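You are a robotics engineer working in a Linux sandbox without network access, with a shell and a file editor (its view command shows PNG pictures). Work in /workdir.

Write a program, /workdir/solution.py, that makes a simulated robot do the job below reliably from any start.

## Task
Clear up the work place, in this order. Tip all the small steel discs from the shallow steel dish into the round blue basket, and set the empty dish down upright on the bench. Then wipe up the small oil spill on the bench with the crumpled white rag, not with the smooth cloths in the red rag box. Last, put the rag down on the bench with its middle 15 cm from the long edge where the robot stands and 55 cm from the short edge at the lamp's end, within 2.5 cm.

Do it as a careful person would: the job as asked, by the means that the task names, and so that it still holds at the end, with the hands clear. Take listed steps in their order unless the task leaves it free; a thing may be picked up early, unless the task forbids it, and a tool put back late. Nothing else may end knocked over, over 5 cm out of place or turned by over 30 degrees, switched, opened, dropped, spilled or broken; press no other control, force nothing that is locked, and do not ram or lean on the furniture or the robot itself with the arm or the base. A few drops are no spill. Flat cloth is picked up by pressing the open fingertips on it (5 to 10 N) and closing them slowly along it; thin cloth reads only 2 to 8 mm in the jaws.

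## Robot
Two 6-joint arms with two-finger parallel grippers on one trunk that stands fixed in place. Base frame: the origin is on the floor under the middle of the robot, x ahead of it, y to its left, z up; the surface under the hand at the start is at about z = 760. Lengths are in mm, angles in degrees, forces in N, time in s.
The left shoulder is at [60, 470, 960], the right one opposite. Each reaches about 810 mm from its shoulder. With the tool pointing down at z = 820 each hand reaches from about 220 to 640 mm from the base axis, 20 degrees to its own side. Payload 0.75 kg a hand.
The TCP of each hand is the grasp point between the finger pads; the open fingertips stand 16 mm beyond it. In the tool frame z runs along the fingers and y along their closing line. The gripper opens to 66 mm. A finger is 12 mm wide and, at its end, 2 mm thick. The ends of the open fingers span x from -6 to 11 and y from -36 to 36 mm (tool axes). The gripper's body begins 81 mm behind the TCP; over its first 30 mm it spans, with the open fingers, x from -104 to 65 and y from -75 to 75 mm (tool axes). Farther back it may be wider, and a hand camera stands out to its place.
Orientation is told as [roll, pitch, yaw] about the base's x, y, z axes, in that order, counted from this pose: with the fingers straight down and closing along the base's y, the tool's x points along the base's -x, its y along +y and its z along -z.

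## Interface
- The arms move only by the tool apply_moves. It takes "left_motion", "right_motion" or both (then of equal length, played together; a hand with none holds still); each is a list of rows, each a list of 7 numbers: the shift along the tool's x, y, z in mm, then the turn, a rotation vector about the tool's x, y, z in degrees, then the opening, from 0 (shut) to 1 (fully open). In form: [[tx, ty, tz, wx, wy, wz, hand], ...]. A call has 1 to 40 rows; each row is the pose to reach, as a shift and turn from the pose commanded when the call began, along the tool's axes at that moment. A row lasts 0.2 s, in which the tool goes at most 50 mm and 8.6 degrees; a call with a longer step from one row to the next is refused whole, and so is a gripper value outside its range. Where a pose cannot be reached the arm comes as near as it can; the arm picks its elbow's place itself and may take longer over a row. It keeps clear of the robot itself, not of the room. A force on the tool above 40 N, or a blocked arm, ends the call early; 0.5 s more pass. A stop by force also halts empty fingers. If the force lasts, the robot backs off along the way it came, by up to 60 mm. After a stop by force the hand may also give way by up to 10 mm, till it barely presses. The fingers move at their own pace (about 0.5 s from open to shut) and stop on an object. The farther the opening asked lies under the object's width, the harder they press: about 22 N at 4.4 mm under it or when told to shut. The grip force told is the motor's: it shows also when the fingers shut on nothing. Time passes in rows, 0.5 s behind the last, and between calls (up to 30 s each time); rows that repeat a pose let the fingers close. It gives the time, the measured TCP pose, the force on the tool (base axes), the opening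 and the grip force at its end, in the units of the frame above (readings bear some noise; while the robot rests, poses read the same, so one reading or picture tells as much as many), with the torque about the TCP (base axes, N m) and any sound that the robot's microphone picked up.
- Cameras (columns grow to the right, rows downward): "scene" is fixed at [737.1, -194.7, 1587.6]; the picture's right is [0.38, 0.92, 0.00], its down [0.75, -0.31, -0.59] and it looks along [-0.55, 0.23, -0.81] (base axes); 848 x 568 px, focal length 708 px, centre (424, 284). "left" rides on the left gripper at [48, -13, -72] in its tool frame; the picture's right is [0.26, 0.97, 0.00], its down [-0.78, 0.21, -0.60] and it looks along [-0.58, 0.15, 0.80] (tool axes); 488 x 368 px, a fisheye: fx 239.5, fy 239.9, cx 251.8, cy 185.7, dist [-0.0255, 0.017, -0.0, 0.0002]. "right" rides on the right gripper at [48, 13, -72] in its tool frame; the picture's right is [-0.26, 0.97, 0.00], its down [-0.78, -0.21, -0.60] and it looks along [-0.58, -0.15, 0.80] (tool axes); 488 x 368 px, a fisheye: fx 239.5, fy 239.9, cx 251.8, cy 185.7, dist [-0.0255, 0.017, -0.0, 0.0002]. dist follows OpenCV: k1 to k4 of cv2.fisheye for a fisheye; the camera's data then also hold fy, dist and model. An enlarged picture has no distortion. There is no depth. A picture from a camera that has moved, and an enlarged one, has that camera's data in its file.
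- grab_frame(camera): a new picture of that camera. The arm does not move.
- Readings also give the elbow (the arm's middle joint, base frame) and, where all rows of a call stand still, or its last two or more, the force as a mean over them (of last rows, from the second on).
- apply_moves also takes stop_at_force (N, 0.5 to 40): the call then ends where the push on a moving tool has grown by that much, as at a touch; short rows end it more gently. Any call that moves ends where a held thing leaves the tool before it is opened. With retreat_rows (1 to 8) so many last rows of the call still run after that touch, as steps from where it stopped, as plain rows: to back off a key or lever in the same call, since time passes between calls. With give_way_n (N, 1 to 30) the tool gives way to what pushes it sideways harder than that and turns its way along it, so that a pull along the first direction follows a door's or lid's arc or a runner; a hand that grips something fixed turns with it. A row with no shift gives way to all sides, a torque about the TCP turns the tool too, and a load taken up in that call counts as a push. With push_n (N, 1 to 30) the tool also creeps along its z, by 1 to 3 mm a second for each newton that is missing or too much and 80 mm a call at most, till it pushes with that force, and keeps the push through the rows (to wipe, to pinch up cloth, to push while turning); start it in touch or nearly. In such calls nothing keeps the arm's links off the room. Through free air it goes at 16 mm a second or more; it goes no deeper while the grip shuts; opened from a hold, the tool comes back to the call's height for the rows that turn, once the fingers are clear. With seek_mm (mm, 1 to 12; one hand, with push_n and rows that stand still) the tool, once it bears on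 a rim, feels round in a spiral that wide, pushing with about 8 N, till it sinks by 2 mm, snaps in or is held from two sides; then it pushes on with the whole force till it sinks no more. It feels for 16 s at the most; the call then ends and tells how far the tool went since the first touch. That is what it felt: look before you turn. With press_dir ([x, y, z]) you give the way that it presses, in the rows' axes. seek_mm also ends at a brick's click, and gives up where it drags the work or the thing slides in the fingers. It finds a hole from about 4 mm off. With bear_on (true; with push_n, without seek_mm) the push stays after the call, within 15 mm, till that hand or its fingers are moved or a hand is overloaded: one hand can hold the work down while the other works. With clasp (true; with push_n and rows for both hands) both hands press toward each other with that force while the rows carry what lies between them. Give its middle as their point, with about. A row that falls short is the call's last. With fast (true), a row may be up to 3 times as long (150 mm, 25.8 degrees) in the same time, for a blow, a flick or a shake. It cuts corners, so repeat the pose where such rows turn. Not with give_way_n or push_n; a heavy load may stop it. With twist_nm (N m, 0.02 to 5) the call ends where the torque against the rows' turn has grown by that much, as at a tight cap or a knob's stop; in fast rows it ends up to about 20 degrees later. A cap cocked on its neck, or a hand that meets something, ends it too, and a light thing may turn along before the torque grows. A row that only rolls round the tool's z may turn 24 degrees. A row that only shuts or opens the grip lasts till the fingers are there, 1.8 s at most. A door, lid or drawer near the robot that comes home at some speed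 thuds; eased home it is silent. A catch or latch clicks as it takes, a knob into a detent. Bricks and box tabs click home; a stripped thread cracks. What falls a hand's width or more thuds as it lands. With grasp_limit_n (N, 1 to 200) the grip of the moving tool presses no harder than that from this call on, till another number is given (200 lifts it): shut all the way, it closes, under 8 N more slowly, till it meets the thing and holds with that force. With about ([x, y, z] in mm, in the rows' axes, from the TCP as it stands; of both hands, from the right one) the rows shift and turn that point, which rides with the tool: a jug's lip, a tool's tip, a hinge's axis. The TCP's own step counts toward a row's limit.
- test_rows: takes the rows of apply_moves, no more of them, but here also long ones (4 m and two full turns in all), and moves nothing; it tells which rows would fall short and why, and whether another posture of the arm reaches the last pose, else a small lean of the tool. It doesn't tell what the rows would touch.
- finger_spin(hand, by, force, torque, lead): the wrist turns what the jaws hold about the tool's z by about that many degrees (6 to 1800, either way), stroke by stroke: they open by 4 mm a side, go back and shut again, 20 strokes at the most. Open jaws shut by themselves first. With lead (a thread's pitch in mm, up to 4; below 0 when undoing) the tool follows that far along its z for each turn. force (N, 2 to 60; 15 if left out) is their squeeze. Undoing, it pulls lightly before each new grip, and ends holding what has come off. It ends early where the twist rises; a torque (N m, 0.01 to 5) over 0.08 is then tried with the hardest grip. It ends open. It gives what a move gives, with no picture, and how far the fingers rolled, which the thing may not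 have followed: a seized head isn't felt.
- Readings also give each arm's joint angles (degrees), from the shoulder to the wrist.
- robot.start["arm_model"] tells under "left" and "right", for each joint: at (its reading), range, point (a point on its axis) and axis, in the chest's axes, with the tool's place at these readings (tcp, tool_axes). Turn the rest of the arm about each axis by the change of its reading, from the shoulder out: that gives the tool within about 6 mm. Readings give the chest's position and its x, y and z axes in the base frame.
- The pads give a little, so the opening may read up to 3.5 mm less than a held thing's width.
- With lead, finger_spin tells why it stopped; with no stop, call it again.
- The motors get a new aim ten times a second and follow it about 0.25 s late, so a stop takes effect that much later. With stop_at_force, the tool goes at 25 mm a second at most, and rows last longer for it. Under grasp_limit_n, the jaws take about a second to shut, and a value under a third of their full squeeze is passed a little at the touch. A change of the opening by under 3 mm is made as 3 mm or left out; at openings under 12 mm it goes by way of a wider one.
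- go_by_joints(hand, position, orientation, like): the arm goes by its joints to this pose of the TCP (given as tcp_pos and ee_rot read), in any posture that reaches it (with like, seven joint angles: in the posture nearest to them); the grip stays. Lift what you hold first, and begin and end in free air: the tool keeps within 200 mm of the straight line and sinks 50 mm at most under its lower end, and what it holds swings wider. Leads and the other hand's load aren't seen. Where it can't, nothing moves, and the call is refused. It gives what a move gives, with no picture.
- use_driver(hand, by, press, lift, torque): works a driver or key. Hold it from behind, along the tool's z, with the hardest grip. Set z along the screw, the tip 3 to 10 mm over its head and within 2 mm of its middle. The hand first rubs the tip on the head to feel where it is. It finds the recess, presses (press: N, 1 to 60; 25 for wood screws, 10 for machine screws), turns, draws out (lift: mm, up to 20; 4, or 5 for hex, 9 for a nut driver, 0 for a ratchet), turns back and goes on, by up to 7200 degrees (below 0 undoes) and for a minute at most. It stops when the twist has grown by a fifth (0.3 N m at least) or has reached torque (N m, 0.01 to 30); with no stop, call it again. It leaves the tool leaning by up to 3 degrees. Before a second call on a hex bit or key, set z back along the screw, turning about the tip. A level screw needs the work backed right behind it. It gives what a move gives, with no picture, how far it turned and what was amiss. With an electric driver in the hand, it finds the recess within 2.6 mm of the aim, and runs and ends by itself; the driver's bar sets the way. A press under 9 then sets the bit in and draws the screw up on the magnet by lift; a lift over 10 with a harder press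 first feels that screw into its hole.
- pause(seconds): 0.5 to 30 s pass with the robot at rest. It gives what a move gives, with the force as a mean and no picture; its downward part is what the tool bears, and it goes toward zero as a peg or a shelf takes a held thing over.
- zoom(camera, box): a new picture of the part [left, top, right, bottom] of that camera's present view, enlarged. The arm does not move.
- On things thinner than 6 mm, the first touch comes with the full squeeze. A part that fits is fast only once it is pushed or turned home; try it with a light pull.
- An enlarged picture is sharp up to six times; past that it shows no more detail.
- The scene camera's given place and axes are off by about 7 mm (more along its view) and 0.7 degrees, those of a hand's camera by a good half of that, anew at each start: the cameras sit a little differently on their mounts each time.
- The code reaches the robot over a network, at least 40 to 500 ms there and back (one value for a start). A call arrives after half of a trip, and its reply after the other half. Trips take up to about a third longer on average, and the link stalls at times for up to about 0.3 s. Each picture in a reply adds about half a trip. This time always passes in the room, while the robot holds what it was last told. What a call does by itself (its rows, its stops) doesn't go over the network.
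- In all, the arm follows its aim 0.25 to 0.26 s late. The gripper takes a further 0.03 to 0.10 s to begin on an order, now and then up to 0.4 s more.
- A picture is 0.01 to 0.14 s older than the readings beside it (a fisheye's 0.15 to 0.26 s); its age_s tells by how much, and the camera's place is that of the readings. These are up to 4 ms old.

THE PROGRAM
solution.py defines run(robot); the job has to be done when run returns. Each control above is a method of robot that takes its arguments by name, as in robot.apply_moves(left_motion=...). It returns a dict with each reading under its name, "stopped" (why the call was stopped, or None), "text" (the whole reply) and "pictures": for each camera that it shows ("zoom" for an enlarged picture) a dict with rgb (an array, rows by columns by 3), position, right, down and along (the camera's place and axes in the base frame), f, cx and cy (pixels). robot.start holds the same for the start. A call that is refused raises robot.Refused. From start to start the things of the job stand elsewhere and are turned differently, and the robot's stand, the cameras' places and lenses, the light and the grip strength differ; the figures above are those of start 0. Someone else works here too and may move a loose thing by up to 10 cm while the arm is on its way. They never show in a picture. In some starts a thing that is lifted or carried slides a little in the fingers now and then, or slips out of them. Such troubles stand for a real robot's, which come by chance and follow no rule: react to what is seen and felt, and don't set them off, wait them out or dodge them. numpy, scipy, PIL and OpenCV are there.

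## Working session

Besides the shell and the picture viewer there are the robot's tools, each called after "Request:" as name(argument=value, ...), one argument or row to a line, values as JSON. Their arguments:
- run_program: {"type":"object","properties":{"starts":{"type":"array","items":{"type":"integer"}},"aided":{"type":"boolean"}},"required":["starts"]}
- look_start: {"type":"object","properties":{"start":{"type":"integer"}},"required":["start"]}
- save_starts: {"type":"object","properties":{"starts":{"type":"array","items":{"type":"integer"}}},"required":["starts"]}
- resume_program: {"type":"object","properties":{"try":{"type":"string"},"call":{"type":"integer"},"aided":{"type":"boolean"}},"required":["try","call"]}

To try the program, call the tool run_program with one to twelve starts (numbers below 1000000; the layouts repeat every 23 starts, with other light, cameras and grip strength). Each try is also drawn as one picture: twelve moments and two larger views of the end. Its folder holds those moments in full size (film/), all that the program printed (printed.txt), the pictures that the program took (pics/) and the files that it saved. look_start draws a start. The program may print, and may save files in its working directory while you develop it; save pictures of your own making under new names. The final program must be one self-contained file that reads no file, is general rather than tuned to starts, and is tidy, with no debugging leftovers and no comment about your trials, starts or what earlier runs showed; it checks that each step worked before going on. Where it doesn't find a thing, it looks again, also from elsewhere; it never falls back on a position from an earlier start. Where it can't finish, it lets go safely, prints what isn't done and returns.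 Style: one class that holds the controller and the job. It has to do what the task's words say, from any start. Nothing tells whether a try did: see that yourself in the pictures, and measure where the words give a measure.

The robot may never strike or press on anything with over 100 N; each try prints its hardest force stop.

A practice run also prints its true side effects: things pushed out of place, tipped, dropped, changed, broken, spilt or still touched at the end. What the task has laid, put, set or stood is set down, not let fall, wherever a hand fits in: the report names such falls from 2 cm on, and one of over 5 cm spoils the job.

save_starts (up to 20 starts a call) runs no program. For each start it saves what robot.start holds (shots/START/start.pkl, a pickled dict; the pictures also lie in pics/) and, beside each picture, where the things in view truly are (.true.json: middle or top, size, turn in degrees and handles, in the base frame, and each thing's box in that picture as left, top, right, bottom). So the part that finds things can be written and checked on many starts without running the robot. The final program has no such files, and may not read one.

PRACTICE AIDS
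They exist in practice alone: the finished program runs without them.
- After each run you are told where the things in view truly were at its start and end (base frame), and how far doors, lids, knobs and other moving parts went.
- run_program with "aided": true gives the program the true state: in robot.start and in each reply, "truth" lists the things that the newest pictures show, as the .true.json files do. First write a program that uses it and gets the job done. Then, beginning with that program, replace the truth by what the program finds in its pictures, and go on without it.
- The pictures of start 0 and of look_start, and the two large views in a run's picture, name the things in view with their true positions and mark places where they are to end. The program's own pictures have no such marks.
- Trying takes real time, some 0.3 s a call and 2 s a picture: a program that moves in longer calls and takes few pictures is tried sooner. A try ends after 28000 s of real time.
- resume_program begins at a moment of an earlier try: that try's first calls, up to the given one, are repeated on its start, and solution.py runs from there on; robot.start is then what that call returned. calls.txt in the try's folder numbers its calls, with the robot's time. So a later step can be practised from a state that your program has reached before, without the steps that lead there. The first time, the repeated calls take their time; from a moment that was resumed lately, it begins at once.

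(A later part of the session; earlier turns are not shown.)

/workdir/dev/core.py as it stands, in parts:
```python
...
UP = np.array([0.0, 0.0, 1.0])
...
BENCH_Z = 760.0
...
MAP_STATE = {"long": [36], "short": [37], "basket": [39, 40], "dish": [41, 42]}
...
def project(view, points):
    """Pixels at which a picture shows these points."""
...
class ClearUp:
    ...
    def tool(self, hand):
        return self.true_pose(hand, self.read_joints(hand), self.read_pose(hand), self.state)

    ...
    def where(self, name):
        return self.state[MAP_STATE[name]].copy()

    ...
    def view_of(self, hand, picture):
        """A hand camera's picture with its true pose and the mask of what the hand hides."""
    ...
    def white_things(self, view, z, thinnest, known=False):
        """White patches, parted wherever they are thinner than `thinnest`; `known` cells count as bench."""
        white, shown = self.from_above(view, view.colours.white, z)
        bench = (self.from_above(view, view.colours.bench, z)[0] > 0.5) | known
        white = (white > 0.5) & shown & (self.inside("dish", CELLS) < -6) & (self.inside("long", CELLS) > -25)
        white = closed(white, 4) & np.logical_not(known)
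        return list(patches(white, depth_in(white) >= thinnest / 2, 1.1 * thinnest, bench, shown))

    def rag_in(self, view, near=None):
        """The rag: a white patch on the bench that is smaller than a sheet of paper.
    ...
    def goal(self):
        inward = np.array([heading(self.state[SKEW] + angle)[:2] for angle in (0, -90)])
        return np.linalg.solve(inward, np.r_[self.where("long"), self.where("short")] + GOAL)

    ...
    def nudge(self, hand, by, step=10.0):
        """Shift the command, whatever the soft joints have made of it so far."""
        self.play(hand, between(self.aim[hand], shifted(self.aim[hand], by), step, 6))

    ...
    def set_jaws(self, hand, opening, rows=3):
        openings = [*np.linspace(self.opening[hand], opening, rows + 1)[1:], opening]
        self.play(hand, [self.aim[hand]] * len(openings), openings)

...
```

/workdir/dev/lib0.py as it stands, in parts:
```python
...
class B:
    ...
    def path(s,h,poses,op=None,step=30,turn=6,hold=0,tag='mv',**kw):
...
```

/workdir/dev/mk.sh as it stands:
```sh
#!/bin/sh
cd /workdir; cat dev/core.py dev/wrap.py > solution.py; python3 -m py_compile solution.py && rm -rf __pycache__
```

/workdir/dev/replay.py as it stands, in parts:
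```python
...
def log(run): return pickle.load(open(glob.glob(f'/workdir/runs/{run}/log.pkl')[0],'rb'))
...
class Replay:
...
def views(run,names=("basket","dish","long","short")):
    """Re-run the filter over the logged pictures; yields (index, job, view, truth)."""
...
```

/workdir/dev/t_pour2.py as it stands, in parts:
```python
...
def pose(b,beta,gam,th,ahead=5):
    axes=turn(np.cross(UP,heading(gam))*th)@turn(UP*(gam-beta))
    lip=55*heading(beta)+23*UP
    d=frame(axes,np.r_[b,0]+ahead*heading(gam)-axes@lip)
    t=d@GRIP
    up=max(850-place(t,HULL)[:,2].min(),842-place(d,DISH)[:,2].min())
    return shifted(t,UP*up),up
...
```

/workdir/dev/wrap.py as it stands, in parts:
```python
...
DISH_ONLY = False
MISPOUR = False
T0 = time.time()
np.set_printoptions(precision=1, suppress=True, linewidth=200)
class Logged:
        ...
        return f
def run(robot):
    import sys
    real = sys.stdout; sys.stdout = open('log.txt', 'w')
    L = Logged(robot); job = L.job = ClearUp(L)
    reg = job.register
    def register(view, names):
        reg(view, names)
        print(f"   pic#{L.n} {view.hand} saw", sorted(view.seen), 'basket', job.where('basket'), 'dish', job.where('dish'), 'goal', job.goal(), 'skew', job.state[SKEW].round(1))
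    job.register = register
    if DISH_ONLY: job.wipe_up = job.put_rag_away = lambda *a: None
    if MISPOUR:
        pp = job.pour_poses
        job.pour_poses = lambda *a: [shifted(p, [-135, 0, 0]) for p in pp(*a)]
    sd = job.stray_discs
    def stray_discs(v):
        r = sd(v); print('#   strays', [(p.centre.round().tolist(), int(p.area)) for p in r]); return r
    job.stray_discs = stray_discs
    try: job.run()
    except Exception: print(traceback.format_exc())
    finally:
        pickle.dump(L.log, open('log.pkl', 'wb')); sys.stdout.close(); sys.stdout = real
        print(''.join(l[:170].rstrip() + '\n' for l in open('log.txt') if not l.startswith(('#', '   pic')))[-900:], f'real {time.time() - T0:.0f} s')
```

```bash
cd /workdir/dev && cat > t_r4.py <<'EOF'
from replay import *
import sys,os
from multiprocessing import Pool
def one(run):
  L=log(run); last=None
  for i,j,v,T in views(run):
    if i==0: j.rag_in(v)
    tr=[t['centre'] for t in (T or []) if t['name']=='white rag'] if isinstance(T,list) else []
    if tr and i>len(L)-5 and v.hand=='left':
        o=np.round((j.where('basket')-[445,40])/50)*50; tr=np.array(tr[0][:2]); r=j.rag_in(v,tr)
        if r is None: return None
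        c=[t for t in T if t['name']=='white rag'][0]
        out=[run,r.centre-j.goal(),tr-o-[345,270],j.goal()-o-[345,270],r.centre-tr,(r.points.min(0)+r.points.max(0))/2-tr,v.pose[:2,3]-tr]
        for z in (16,24):
            th=[p for p in j.white_things(v,BENCH_Z+z,16) if np.linalg.norm(p.centre-tr)<40]
            out.append(max(th,key=lambda p:p.area).centre-tr)
        q=project(v,np.r_[tr,770]).astype(int); im=v.rgb.copy(); cv2.circle(im,tuple(q.tolist()),2,(255,0,0),-1)
        cv2.circle(im,tuple(project(v,np.r_[r.centre,768]).astype(int).tolist()),2,(0,0,255),-1)
        last=out,cv2.resize(im[max(q[1]-55,0):q[1]+55,q[0]-55:q[0]+55],(220,220))
  return last
runs=[os.path.basename(d) for d in sorted(glob.glob('/workdir/runs/01[89]_start*'))]
R=[r for r in Pool(6).map(one,runs) if r]
print('run measured true goalerr centroid-true box-true cam z16 z24')
for r,_ in R: print(*r)
A=np.array([r[1:] for r,_ in R]); print('mean',*A.mean(0)); print('sd',*A.std(0)); d=A[:,1]-A[:,0]; print('true-measured',d.mean(0),d.std(0))
ims=[im for _,im in R]; ims+=[ims[0]*0]*(-len(ims)%6)
cv2.imwrite('t.png',np.vstack([np.hstack(ims[i:i+6]) for i in range(0,len(ims),6)])[...,::-1])
EOF
nproc; python3 t_r4.py
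```

```text
2
run measured true goalerr centroid-true box-true cam z16 z24
018_start11 [ 4.3 -2.4] [-4.  1.] [ 6.9 -8.6] [ 15.2 -12. ] [ 16. -10.] [-71.6  18.2] [ 12.8 -11.2] [ 10.1 -10.2]
018_start20 [ 1.1 -1.3] [ 4. -6.] [  3.2 -14.3] [ 0.3 -9.6] [ 3. -5.] [-88.3   9.3] [-2.5 -9.2] [-5.1 -8.4]
018_start28 [12.9  4. ] [7. 2.] [ 4.6 -2.7] [10.5 -0.7] [ 4. -7.] [-86.8  19.3] [7.4 1. ] [4.4 3. ]
018_start31 [3.4 8.3] [ 7. 12.] [-3.5 -2.8] [-7.1 -6.5] [ -8. -11.] [-98.   11.9] [-9.9 -6. ] [-12.3  -5.5]
018_start32 [ 6.2 20.5] [5. 5.] [  7.9 -14.2] [9.1 1.3] [ 6. -5.] [-85.6  -9.8] [5.4 2.6] [1.8 3.4]
018_start33 [4.7 0.8] [-1. 12.] [-2.2  6.8] [ 3.5 -4.4] [ 5. -8.] [-86.7  17.3] [ 0.7 -3.5] [-2.3 -2.5]
018_start34 [5.9 4.5] [2. 7.] [ 6.2 -7. ] [10.1 -9.5] [18. -7.] [-78.1   9.8] [ 7.4 -9. ] [ 4.9 -8.4]
018_start35 [-0.4 -7.6] [ 3. -9.] [-7.1 -0.5] [-10.5   1. ] [-14.  -5.] [-96.8  17.6] [-13.1   1.5] [-15.2   2. ]
018_start36 [-2.1  8.1] [-3. 14.] [-9.   1.6] [-8.1 -4.3] [-1. -8.] [-91.1  13. ] [-10.5  -3.7] [-13.   -3.2]
018_start37 [ 4.6 28.3] [6. 6.] [-0.9 -6.6] [-2.3 15.7] [-10.  11.] [-99.3   5.6] [-1.4 16.8] [-10.6  15.7]
018_start38 [-3.1 20.3] [ 4. 13.] [-1.7 -0.3] [-8.8  7. ] [-5.  5.] [-87.    1.3] [-11.2   5.8] [-13.5   5. ]
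018_start7 [-3.3  1.5] [-2.  4.] [-3.3 -6.7] [-4.5 -9.2] [ -7. -12.] [-88.9  12.6] [-7.3 -8.5] [-9.6 -8.1]
019_start24 [6.1 4.6] [ 7. 15.] [3.1 0.7] [ 2.2 -9.6] [ 3. -8.] [-90.9  10.6] [-0.4 -9.1] [-3.2 -8.6]
019_start26 [-1.1 -6.1] [ 0. -2.] [-4.  -3.9] [-5.1 -8. ] [-4. -7.] [-89.2  26.4] [-7.4 -7. ] [-9.9 -5.9]
019_start27 [15.2  7.3] [4. 1.] [-3. -0.] [8.2 6.2] [-1. -5.] [-95.   22.7] [5.  7.6] [2. 9.]
019_start29 [-0.1 11.4] [ 4. 12.] [ 6.  -0.6] [ 2.  -1.2] [3. 1.] [-79.8   7.1] [-0.4 -1.3] [-2.6 -1.5]
019_start39 [ 0.4 -5.3] [4. 5.] [-2.1 -0.4] [ -5.7 -10.7] [ -9. -13.] [-95.   23.4] [-8.2 -9.5] [-11.   -8.8]
019_start40 [ 0.3 -5.4] [-1.  0.] [ 4.7 -6. ] [  6.  -11.5] [ 4. -8.] [-78.4  16.5] [  3.7 -10.6] [ 1.1 -9.7]
019_start41 [-5.1 29.9] [-2. -2.] [-2.3 -9. ] [-5.3 22.9] [-7. 19.] [-89.2   6.8] [-8.8 23. ] [-12.4  23.2]
019_start43 [8.1 4.2] [7. 9.] [ 2.2 -5.7] [  3.3 -10.5] [ -3. -14.] [-93.4   0.5] [  0.5 -10.3] [-2.  -9.8]
019_start44 [ 1.8 19. ] [7. 2.] [1.1 0.2] [-4.  17.1] [-5. 12.] [-100.5   15.8] [-8.1 17.6] [-11.6  17.8]
019_start45 [ 0.2 18.2] [-4. 16.] [0.2 0.5] [4.4 2.8] [6. 0.] [-79.3   4. ] [1.5 3. ] [-1.3  3.2]
019_start46 [ 3.6 -1.6] [-5.  3.] [-10.1   0.5] [-1.5 -4.1] [-5. -3.] [-91.   23.5] [-4.1 -3.2] [-6.7 -2.4]
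mean [2.8 7. ] [2.1 5.2] [-0.1 -3.4] [ 0.5 -1.7] [-0.5 -3.8] [-88.7  12.3] [-2.1 -1. ] [-5.1 -0.5]
sd [ 4.9 10.7] [4.  6.7] [4.9 5. ] [6.9 9.6] [7.7 8.2] [7.3 8.5] [6.9 9.5] [6.9 9.3]
true-measured [-0.6 -1.8] [ 4.8 10.6]
```

View /workdir/dev/t.png

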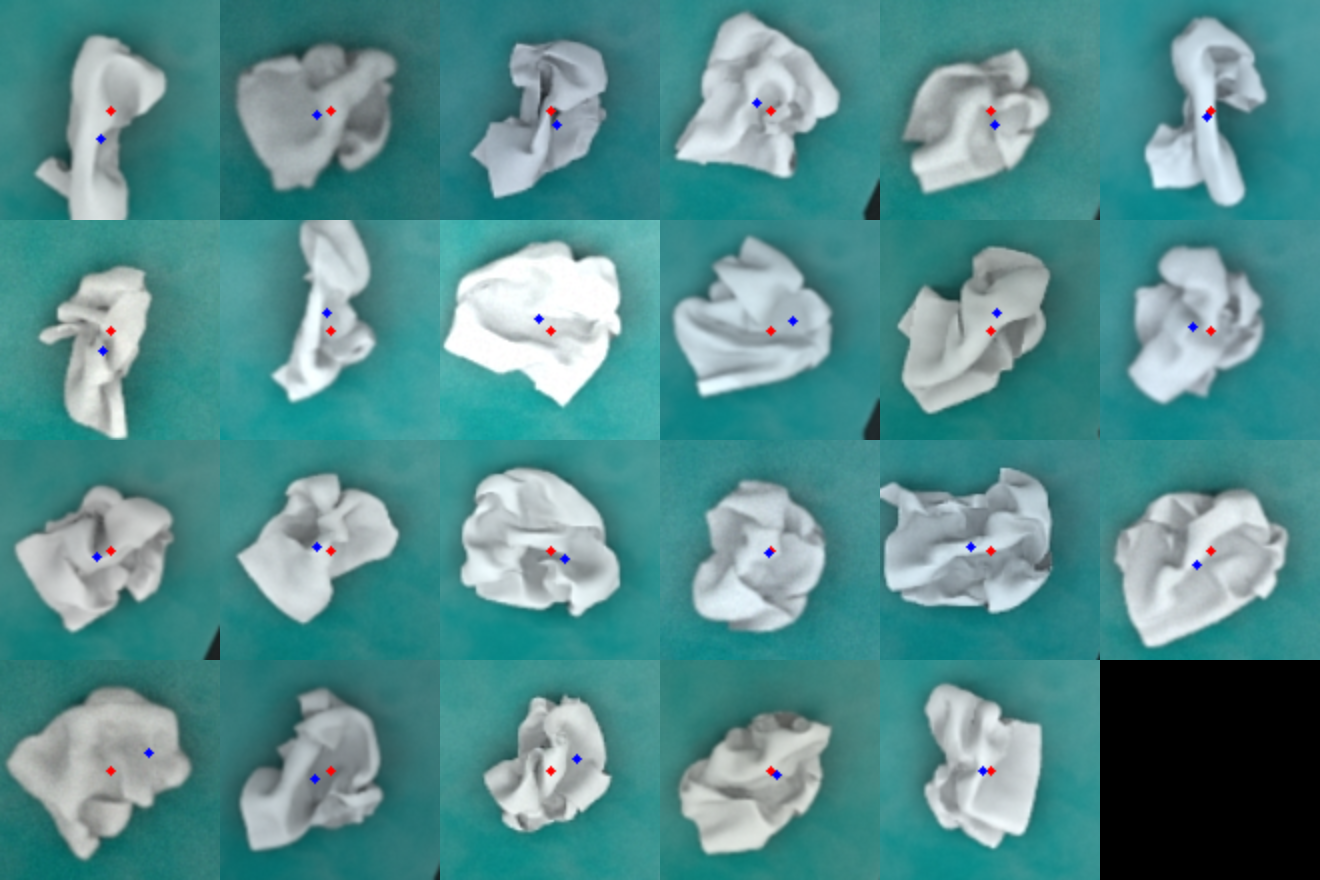

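```bash
cd /workdir/dev && cat > t_r4.py <<'EOF'
from replay import *
import sys,os
def one(run):
  L=log(run); j=ClearUp(Replay(L)); i=max(i for i,r in enumerate(L) if r['call']=='grab_frame')
  if L[i]['args']['camera']!='left': return
  j.reading=L[i-1]; j.state=L[i+1]['state']; j.mount_known={'left','right'}
  v=j.view_of('left',L[i]['pictures']['left']); T=L[i]['truth']
  tr=np.array([t['centre'] for t in T if t['name']=='white rag'][0][:2])
  o=np.round((j.where('basket')-[445,40])/50)*50; r=j.rag_in(v,tr)
  k=max(k for k,r in enumerate(L) if r.get('who')==['set_jaws','lay_rag']); j.reading=L[k]; j.state=L[k]['state']; rel=j.tool('left')[:2,3]-j.goal(); j.state=L[i+1]['state']
  return [run,r.centre-j.goal(),tr-o-[345,270],j.goal()-o-[345,270],rel]
runs=[os.path.basename(d) for d in sorted(glob.glob('/workdir/runs/01[89]_start*'))]
R=[r for r in map(one,runs) if r]
print('run measured true goalerr release')
for r in R: print(*r)
A=np.array([r[1:] for r in R]); print('mean',*A.mean(0)); print('sd',*A.std(0)); d=A[:,1]-A[:,0]; print('true-measured',d.mean(0),d.std(0))
d=A[:,1]-A[:,3]; print('true-release',d.mean(0),d.std(0))
EOF
python3 t_r4.py
```

```text
run measured true goalerr release
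018_start11 [ 4.1 -1.7] [-4.  1.] [ 6.3 -8.7] [0.2 0.1]
018_start20 [ 0.4 -0.2] [ 4. -6.] [  1.9 -14.7] [-0.1  1.1]
018_start28 [ 6.1 -0.1] [7. 2.] [ 3.7 -3.4] [-1.7  1.2]
018_start31 [3.  9.2] [ 7. 12.] [-4.1 -2.9] [0.7 0.7]
018_start32 [3.1 9. ] [5. 5.] [  7.3 -14.7] [-1.4 -0.3]
018_start33 [4.6 2.4] [-1. 12.] [-2.9  5.9] [-1.4 -0.1]
018_start34 [5.6 5.6] [2. 7.] [ 5.6 -7.2] [ 1.9 -1.1]
018_start35 [-0.  -6.2] [ 3. -9.] [-7.7 -0.6] [2.6 0.1]
018_start36 [-2.  10.2] [-3. 14.] [-9.   1.4] [ 1.5 -0.4]
018_start37 [1.7 4.9] [6. 6.] [-1.9 -8.4] [ 1.3 -1.2]
018_start38 [3.3 6.1] [ 4. 13.] [-3.2 -2.9] [ 0.2 -2.1]
018_start7 [-3.7  2.9] [-2.  4.] [-4.3 -7.2] [-0.2  0.2]
019_start24 [5.5 5.6] [ 7. 15.] [2.3 0.5] [ 1.5 -0.2]
019_start26 [-1.4 -4.8] [ 0. -2.] [-4.7 -4. ] [ 3.8 -4.4]
019_start27 [ 1.7 -4.5] [4. 1.] [-4. -1.] [ 1.9 -4.9]
019_start29 [2.5 5.9] [ 4. 12.] [ 4.9 -2.4] [-2.8  0.8]
019_start39 [ 0.4 -4.1] [4. 5.] [-2.6 -0. ] [ 1.3 -5.5]
019_start40 [ 0.2 -4.3] [-1.  0.] [ 3.9 -6. ] [-0.5  0.5]
019_start41 [-2.8  2.6] [-2. -2.] [ -3.3 -10.1] [-1.5 -0.2]
019_start43 [8.  5.4] [7. 9.] [ 1.4 -6.4] [0.8 0.4]
019_start44 [5.  3.1] [7. 2.] [ 0.  -0.7] [-0.1 -0.5]
019_start45 [0.5 5. ] [-4. 16.] [-1.2 -1.3] [-0.5  1.6]
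019_start46 [3.9 1.5] [-5.  3.] [-12.1  -0.5] [-1.2  1.2]
mean [2.2 2.3] [2.1 5.2] [-1.  -4.1] [ 0.3 -0.6]
sd [3.  4.7] [4.  6.7] [5.  4.9] [1.5 1.9]
true-measured [-0.   2.9] [3.7 4.5]
true-release [1.9 5.8] [4.1 6.7]
```

```bash
cd /workdir && python3 - <<'EOF'
p='dev/wrap.py'; s=open(p).read()
s=s.replace("MISPOUR = False\n","MISPOUR = False\nFAULTS = True\n")
s=s.replace("    sd = job.stray_discs\n","""    if FAULTS: inject(job, robot)
    sd = job.stray_discs
""")
s=s.replace("def run(robot):\n",'''def inject(job, robot):
    d = [t['centre'] for t in robot.start['truth'] if 'dish' in t['name']][0][:2]
    modes = {(273,178):'dishA',(261,132):'dishB',(308,223):'basketA',(364,205):'basketB',(271,137):'rag',(273,157):'ragdrop1',
             (429,225):'ragdrop2',(297,133):'ragdrop3',(249,193):'dishdrop1',(340,271):'dishdrop2',(336,215):'ragB',(278,94):'dishdrop3'}
    mode = min(modes.items(), key=lambda m: np.linalg.norm(np.subtract(m[0], d)))[1]; print('MODE', mode)
    def before(name, act, nth=1):
        f = getattr(job, name); c = [0]
        def g(*a, **k):
            c[0] += 1
            if c[0] == nth: print('FAULT', name); act(*a)
            return f(*a, **k)
        setattr(job, name, g)
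    def shift(name, by): job.state[MAP_STATE[name]] += by
    def drop(hand, by):
        job.nudge(hand, np.array(by, float), 15); job.set_jaws(hand, 0.6); job.nudge(hand, UP * 45, 15); job.set_jaws(hand, 0)
        raise RuntimeError('what was held has left the tool')
    def ragshift(by): job.rag = job.rag + by
    if mode == 'dishA': before('grasp_dish', lambda: shift('dish', [40, 80]))
    if mode == 'dishB': before('grasp_dish', lambda: shift('dish', [30, -90]))
    if mode == 'basketA': before('pour', lambda s: shift('basket', [-70, -50]))
    if mode == 'basketB': before('pour', lambda s: shift('basket', [-20, 80]))
    if mode == 'rag': before('pinch_rag', lambda h: ragshift([50, 85])); before('pinch_rag', lambda h: ragshift([-20, 95]), 2)
    if mode == 'ragB': before('pinch_rag', lambda h: ragshift([-40, 30])); before('pinch_rag', lambda h: ragshift([35, -25]), 2)
    if mode == 'ragdrop1': before('wipe', lambda o: drop('right', [20, -40, 0]), 2)
    if mode == 'ragdrop2': before('lay_rag', lambda h, xy: drop(h, [40, 110, 0]), 2)
    if mode == 'ragdrop3': before('wipe', lambda o: drop('right', [0, -30, 0]), 1)
    if mode == 'dishdrop1': before('pour', lambda s: drop('left', [0, 0, 35]))
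    if mode == 'dishdrop2': before('set_dish_down', lambda s: drop('left', [20, 60, 0]))
    if mode == 'dishdrop3': before('pour', lambda s: drop('left', [0, 0, 110]))
def run(robot):
''')
open(p,'w').write(s)
EOF
sh dev/mk.sh
```

```text
(no output)
```

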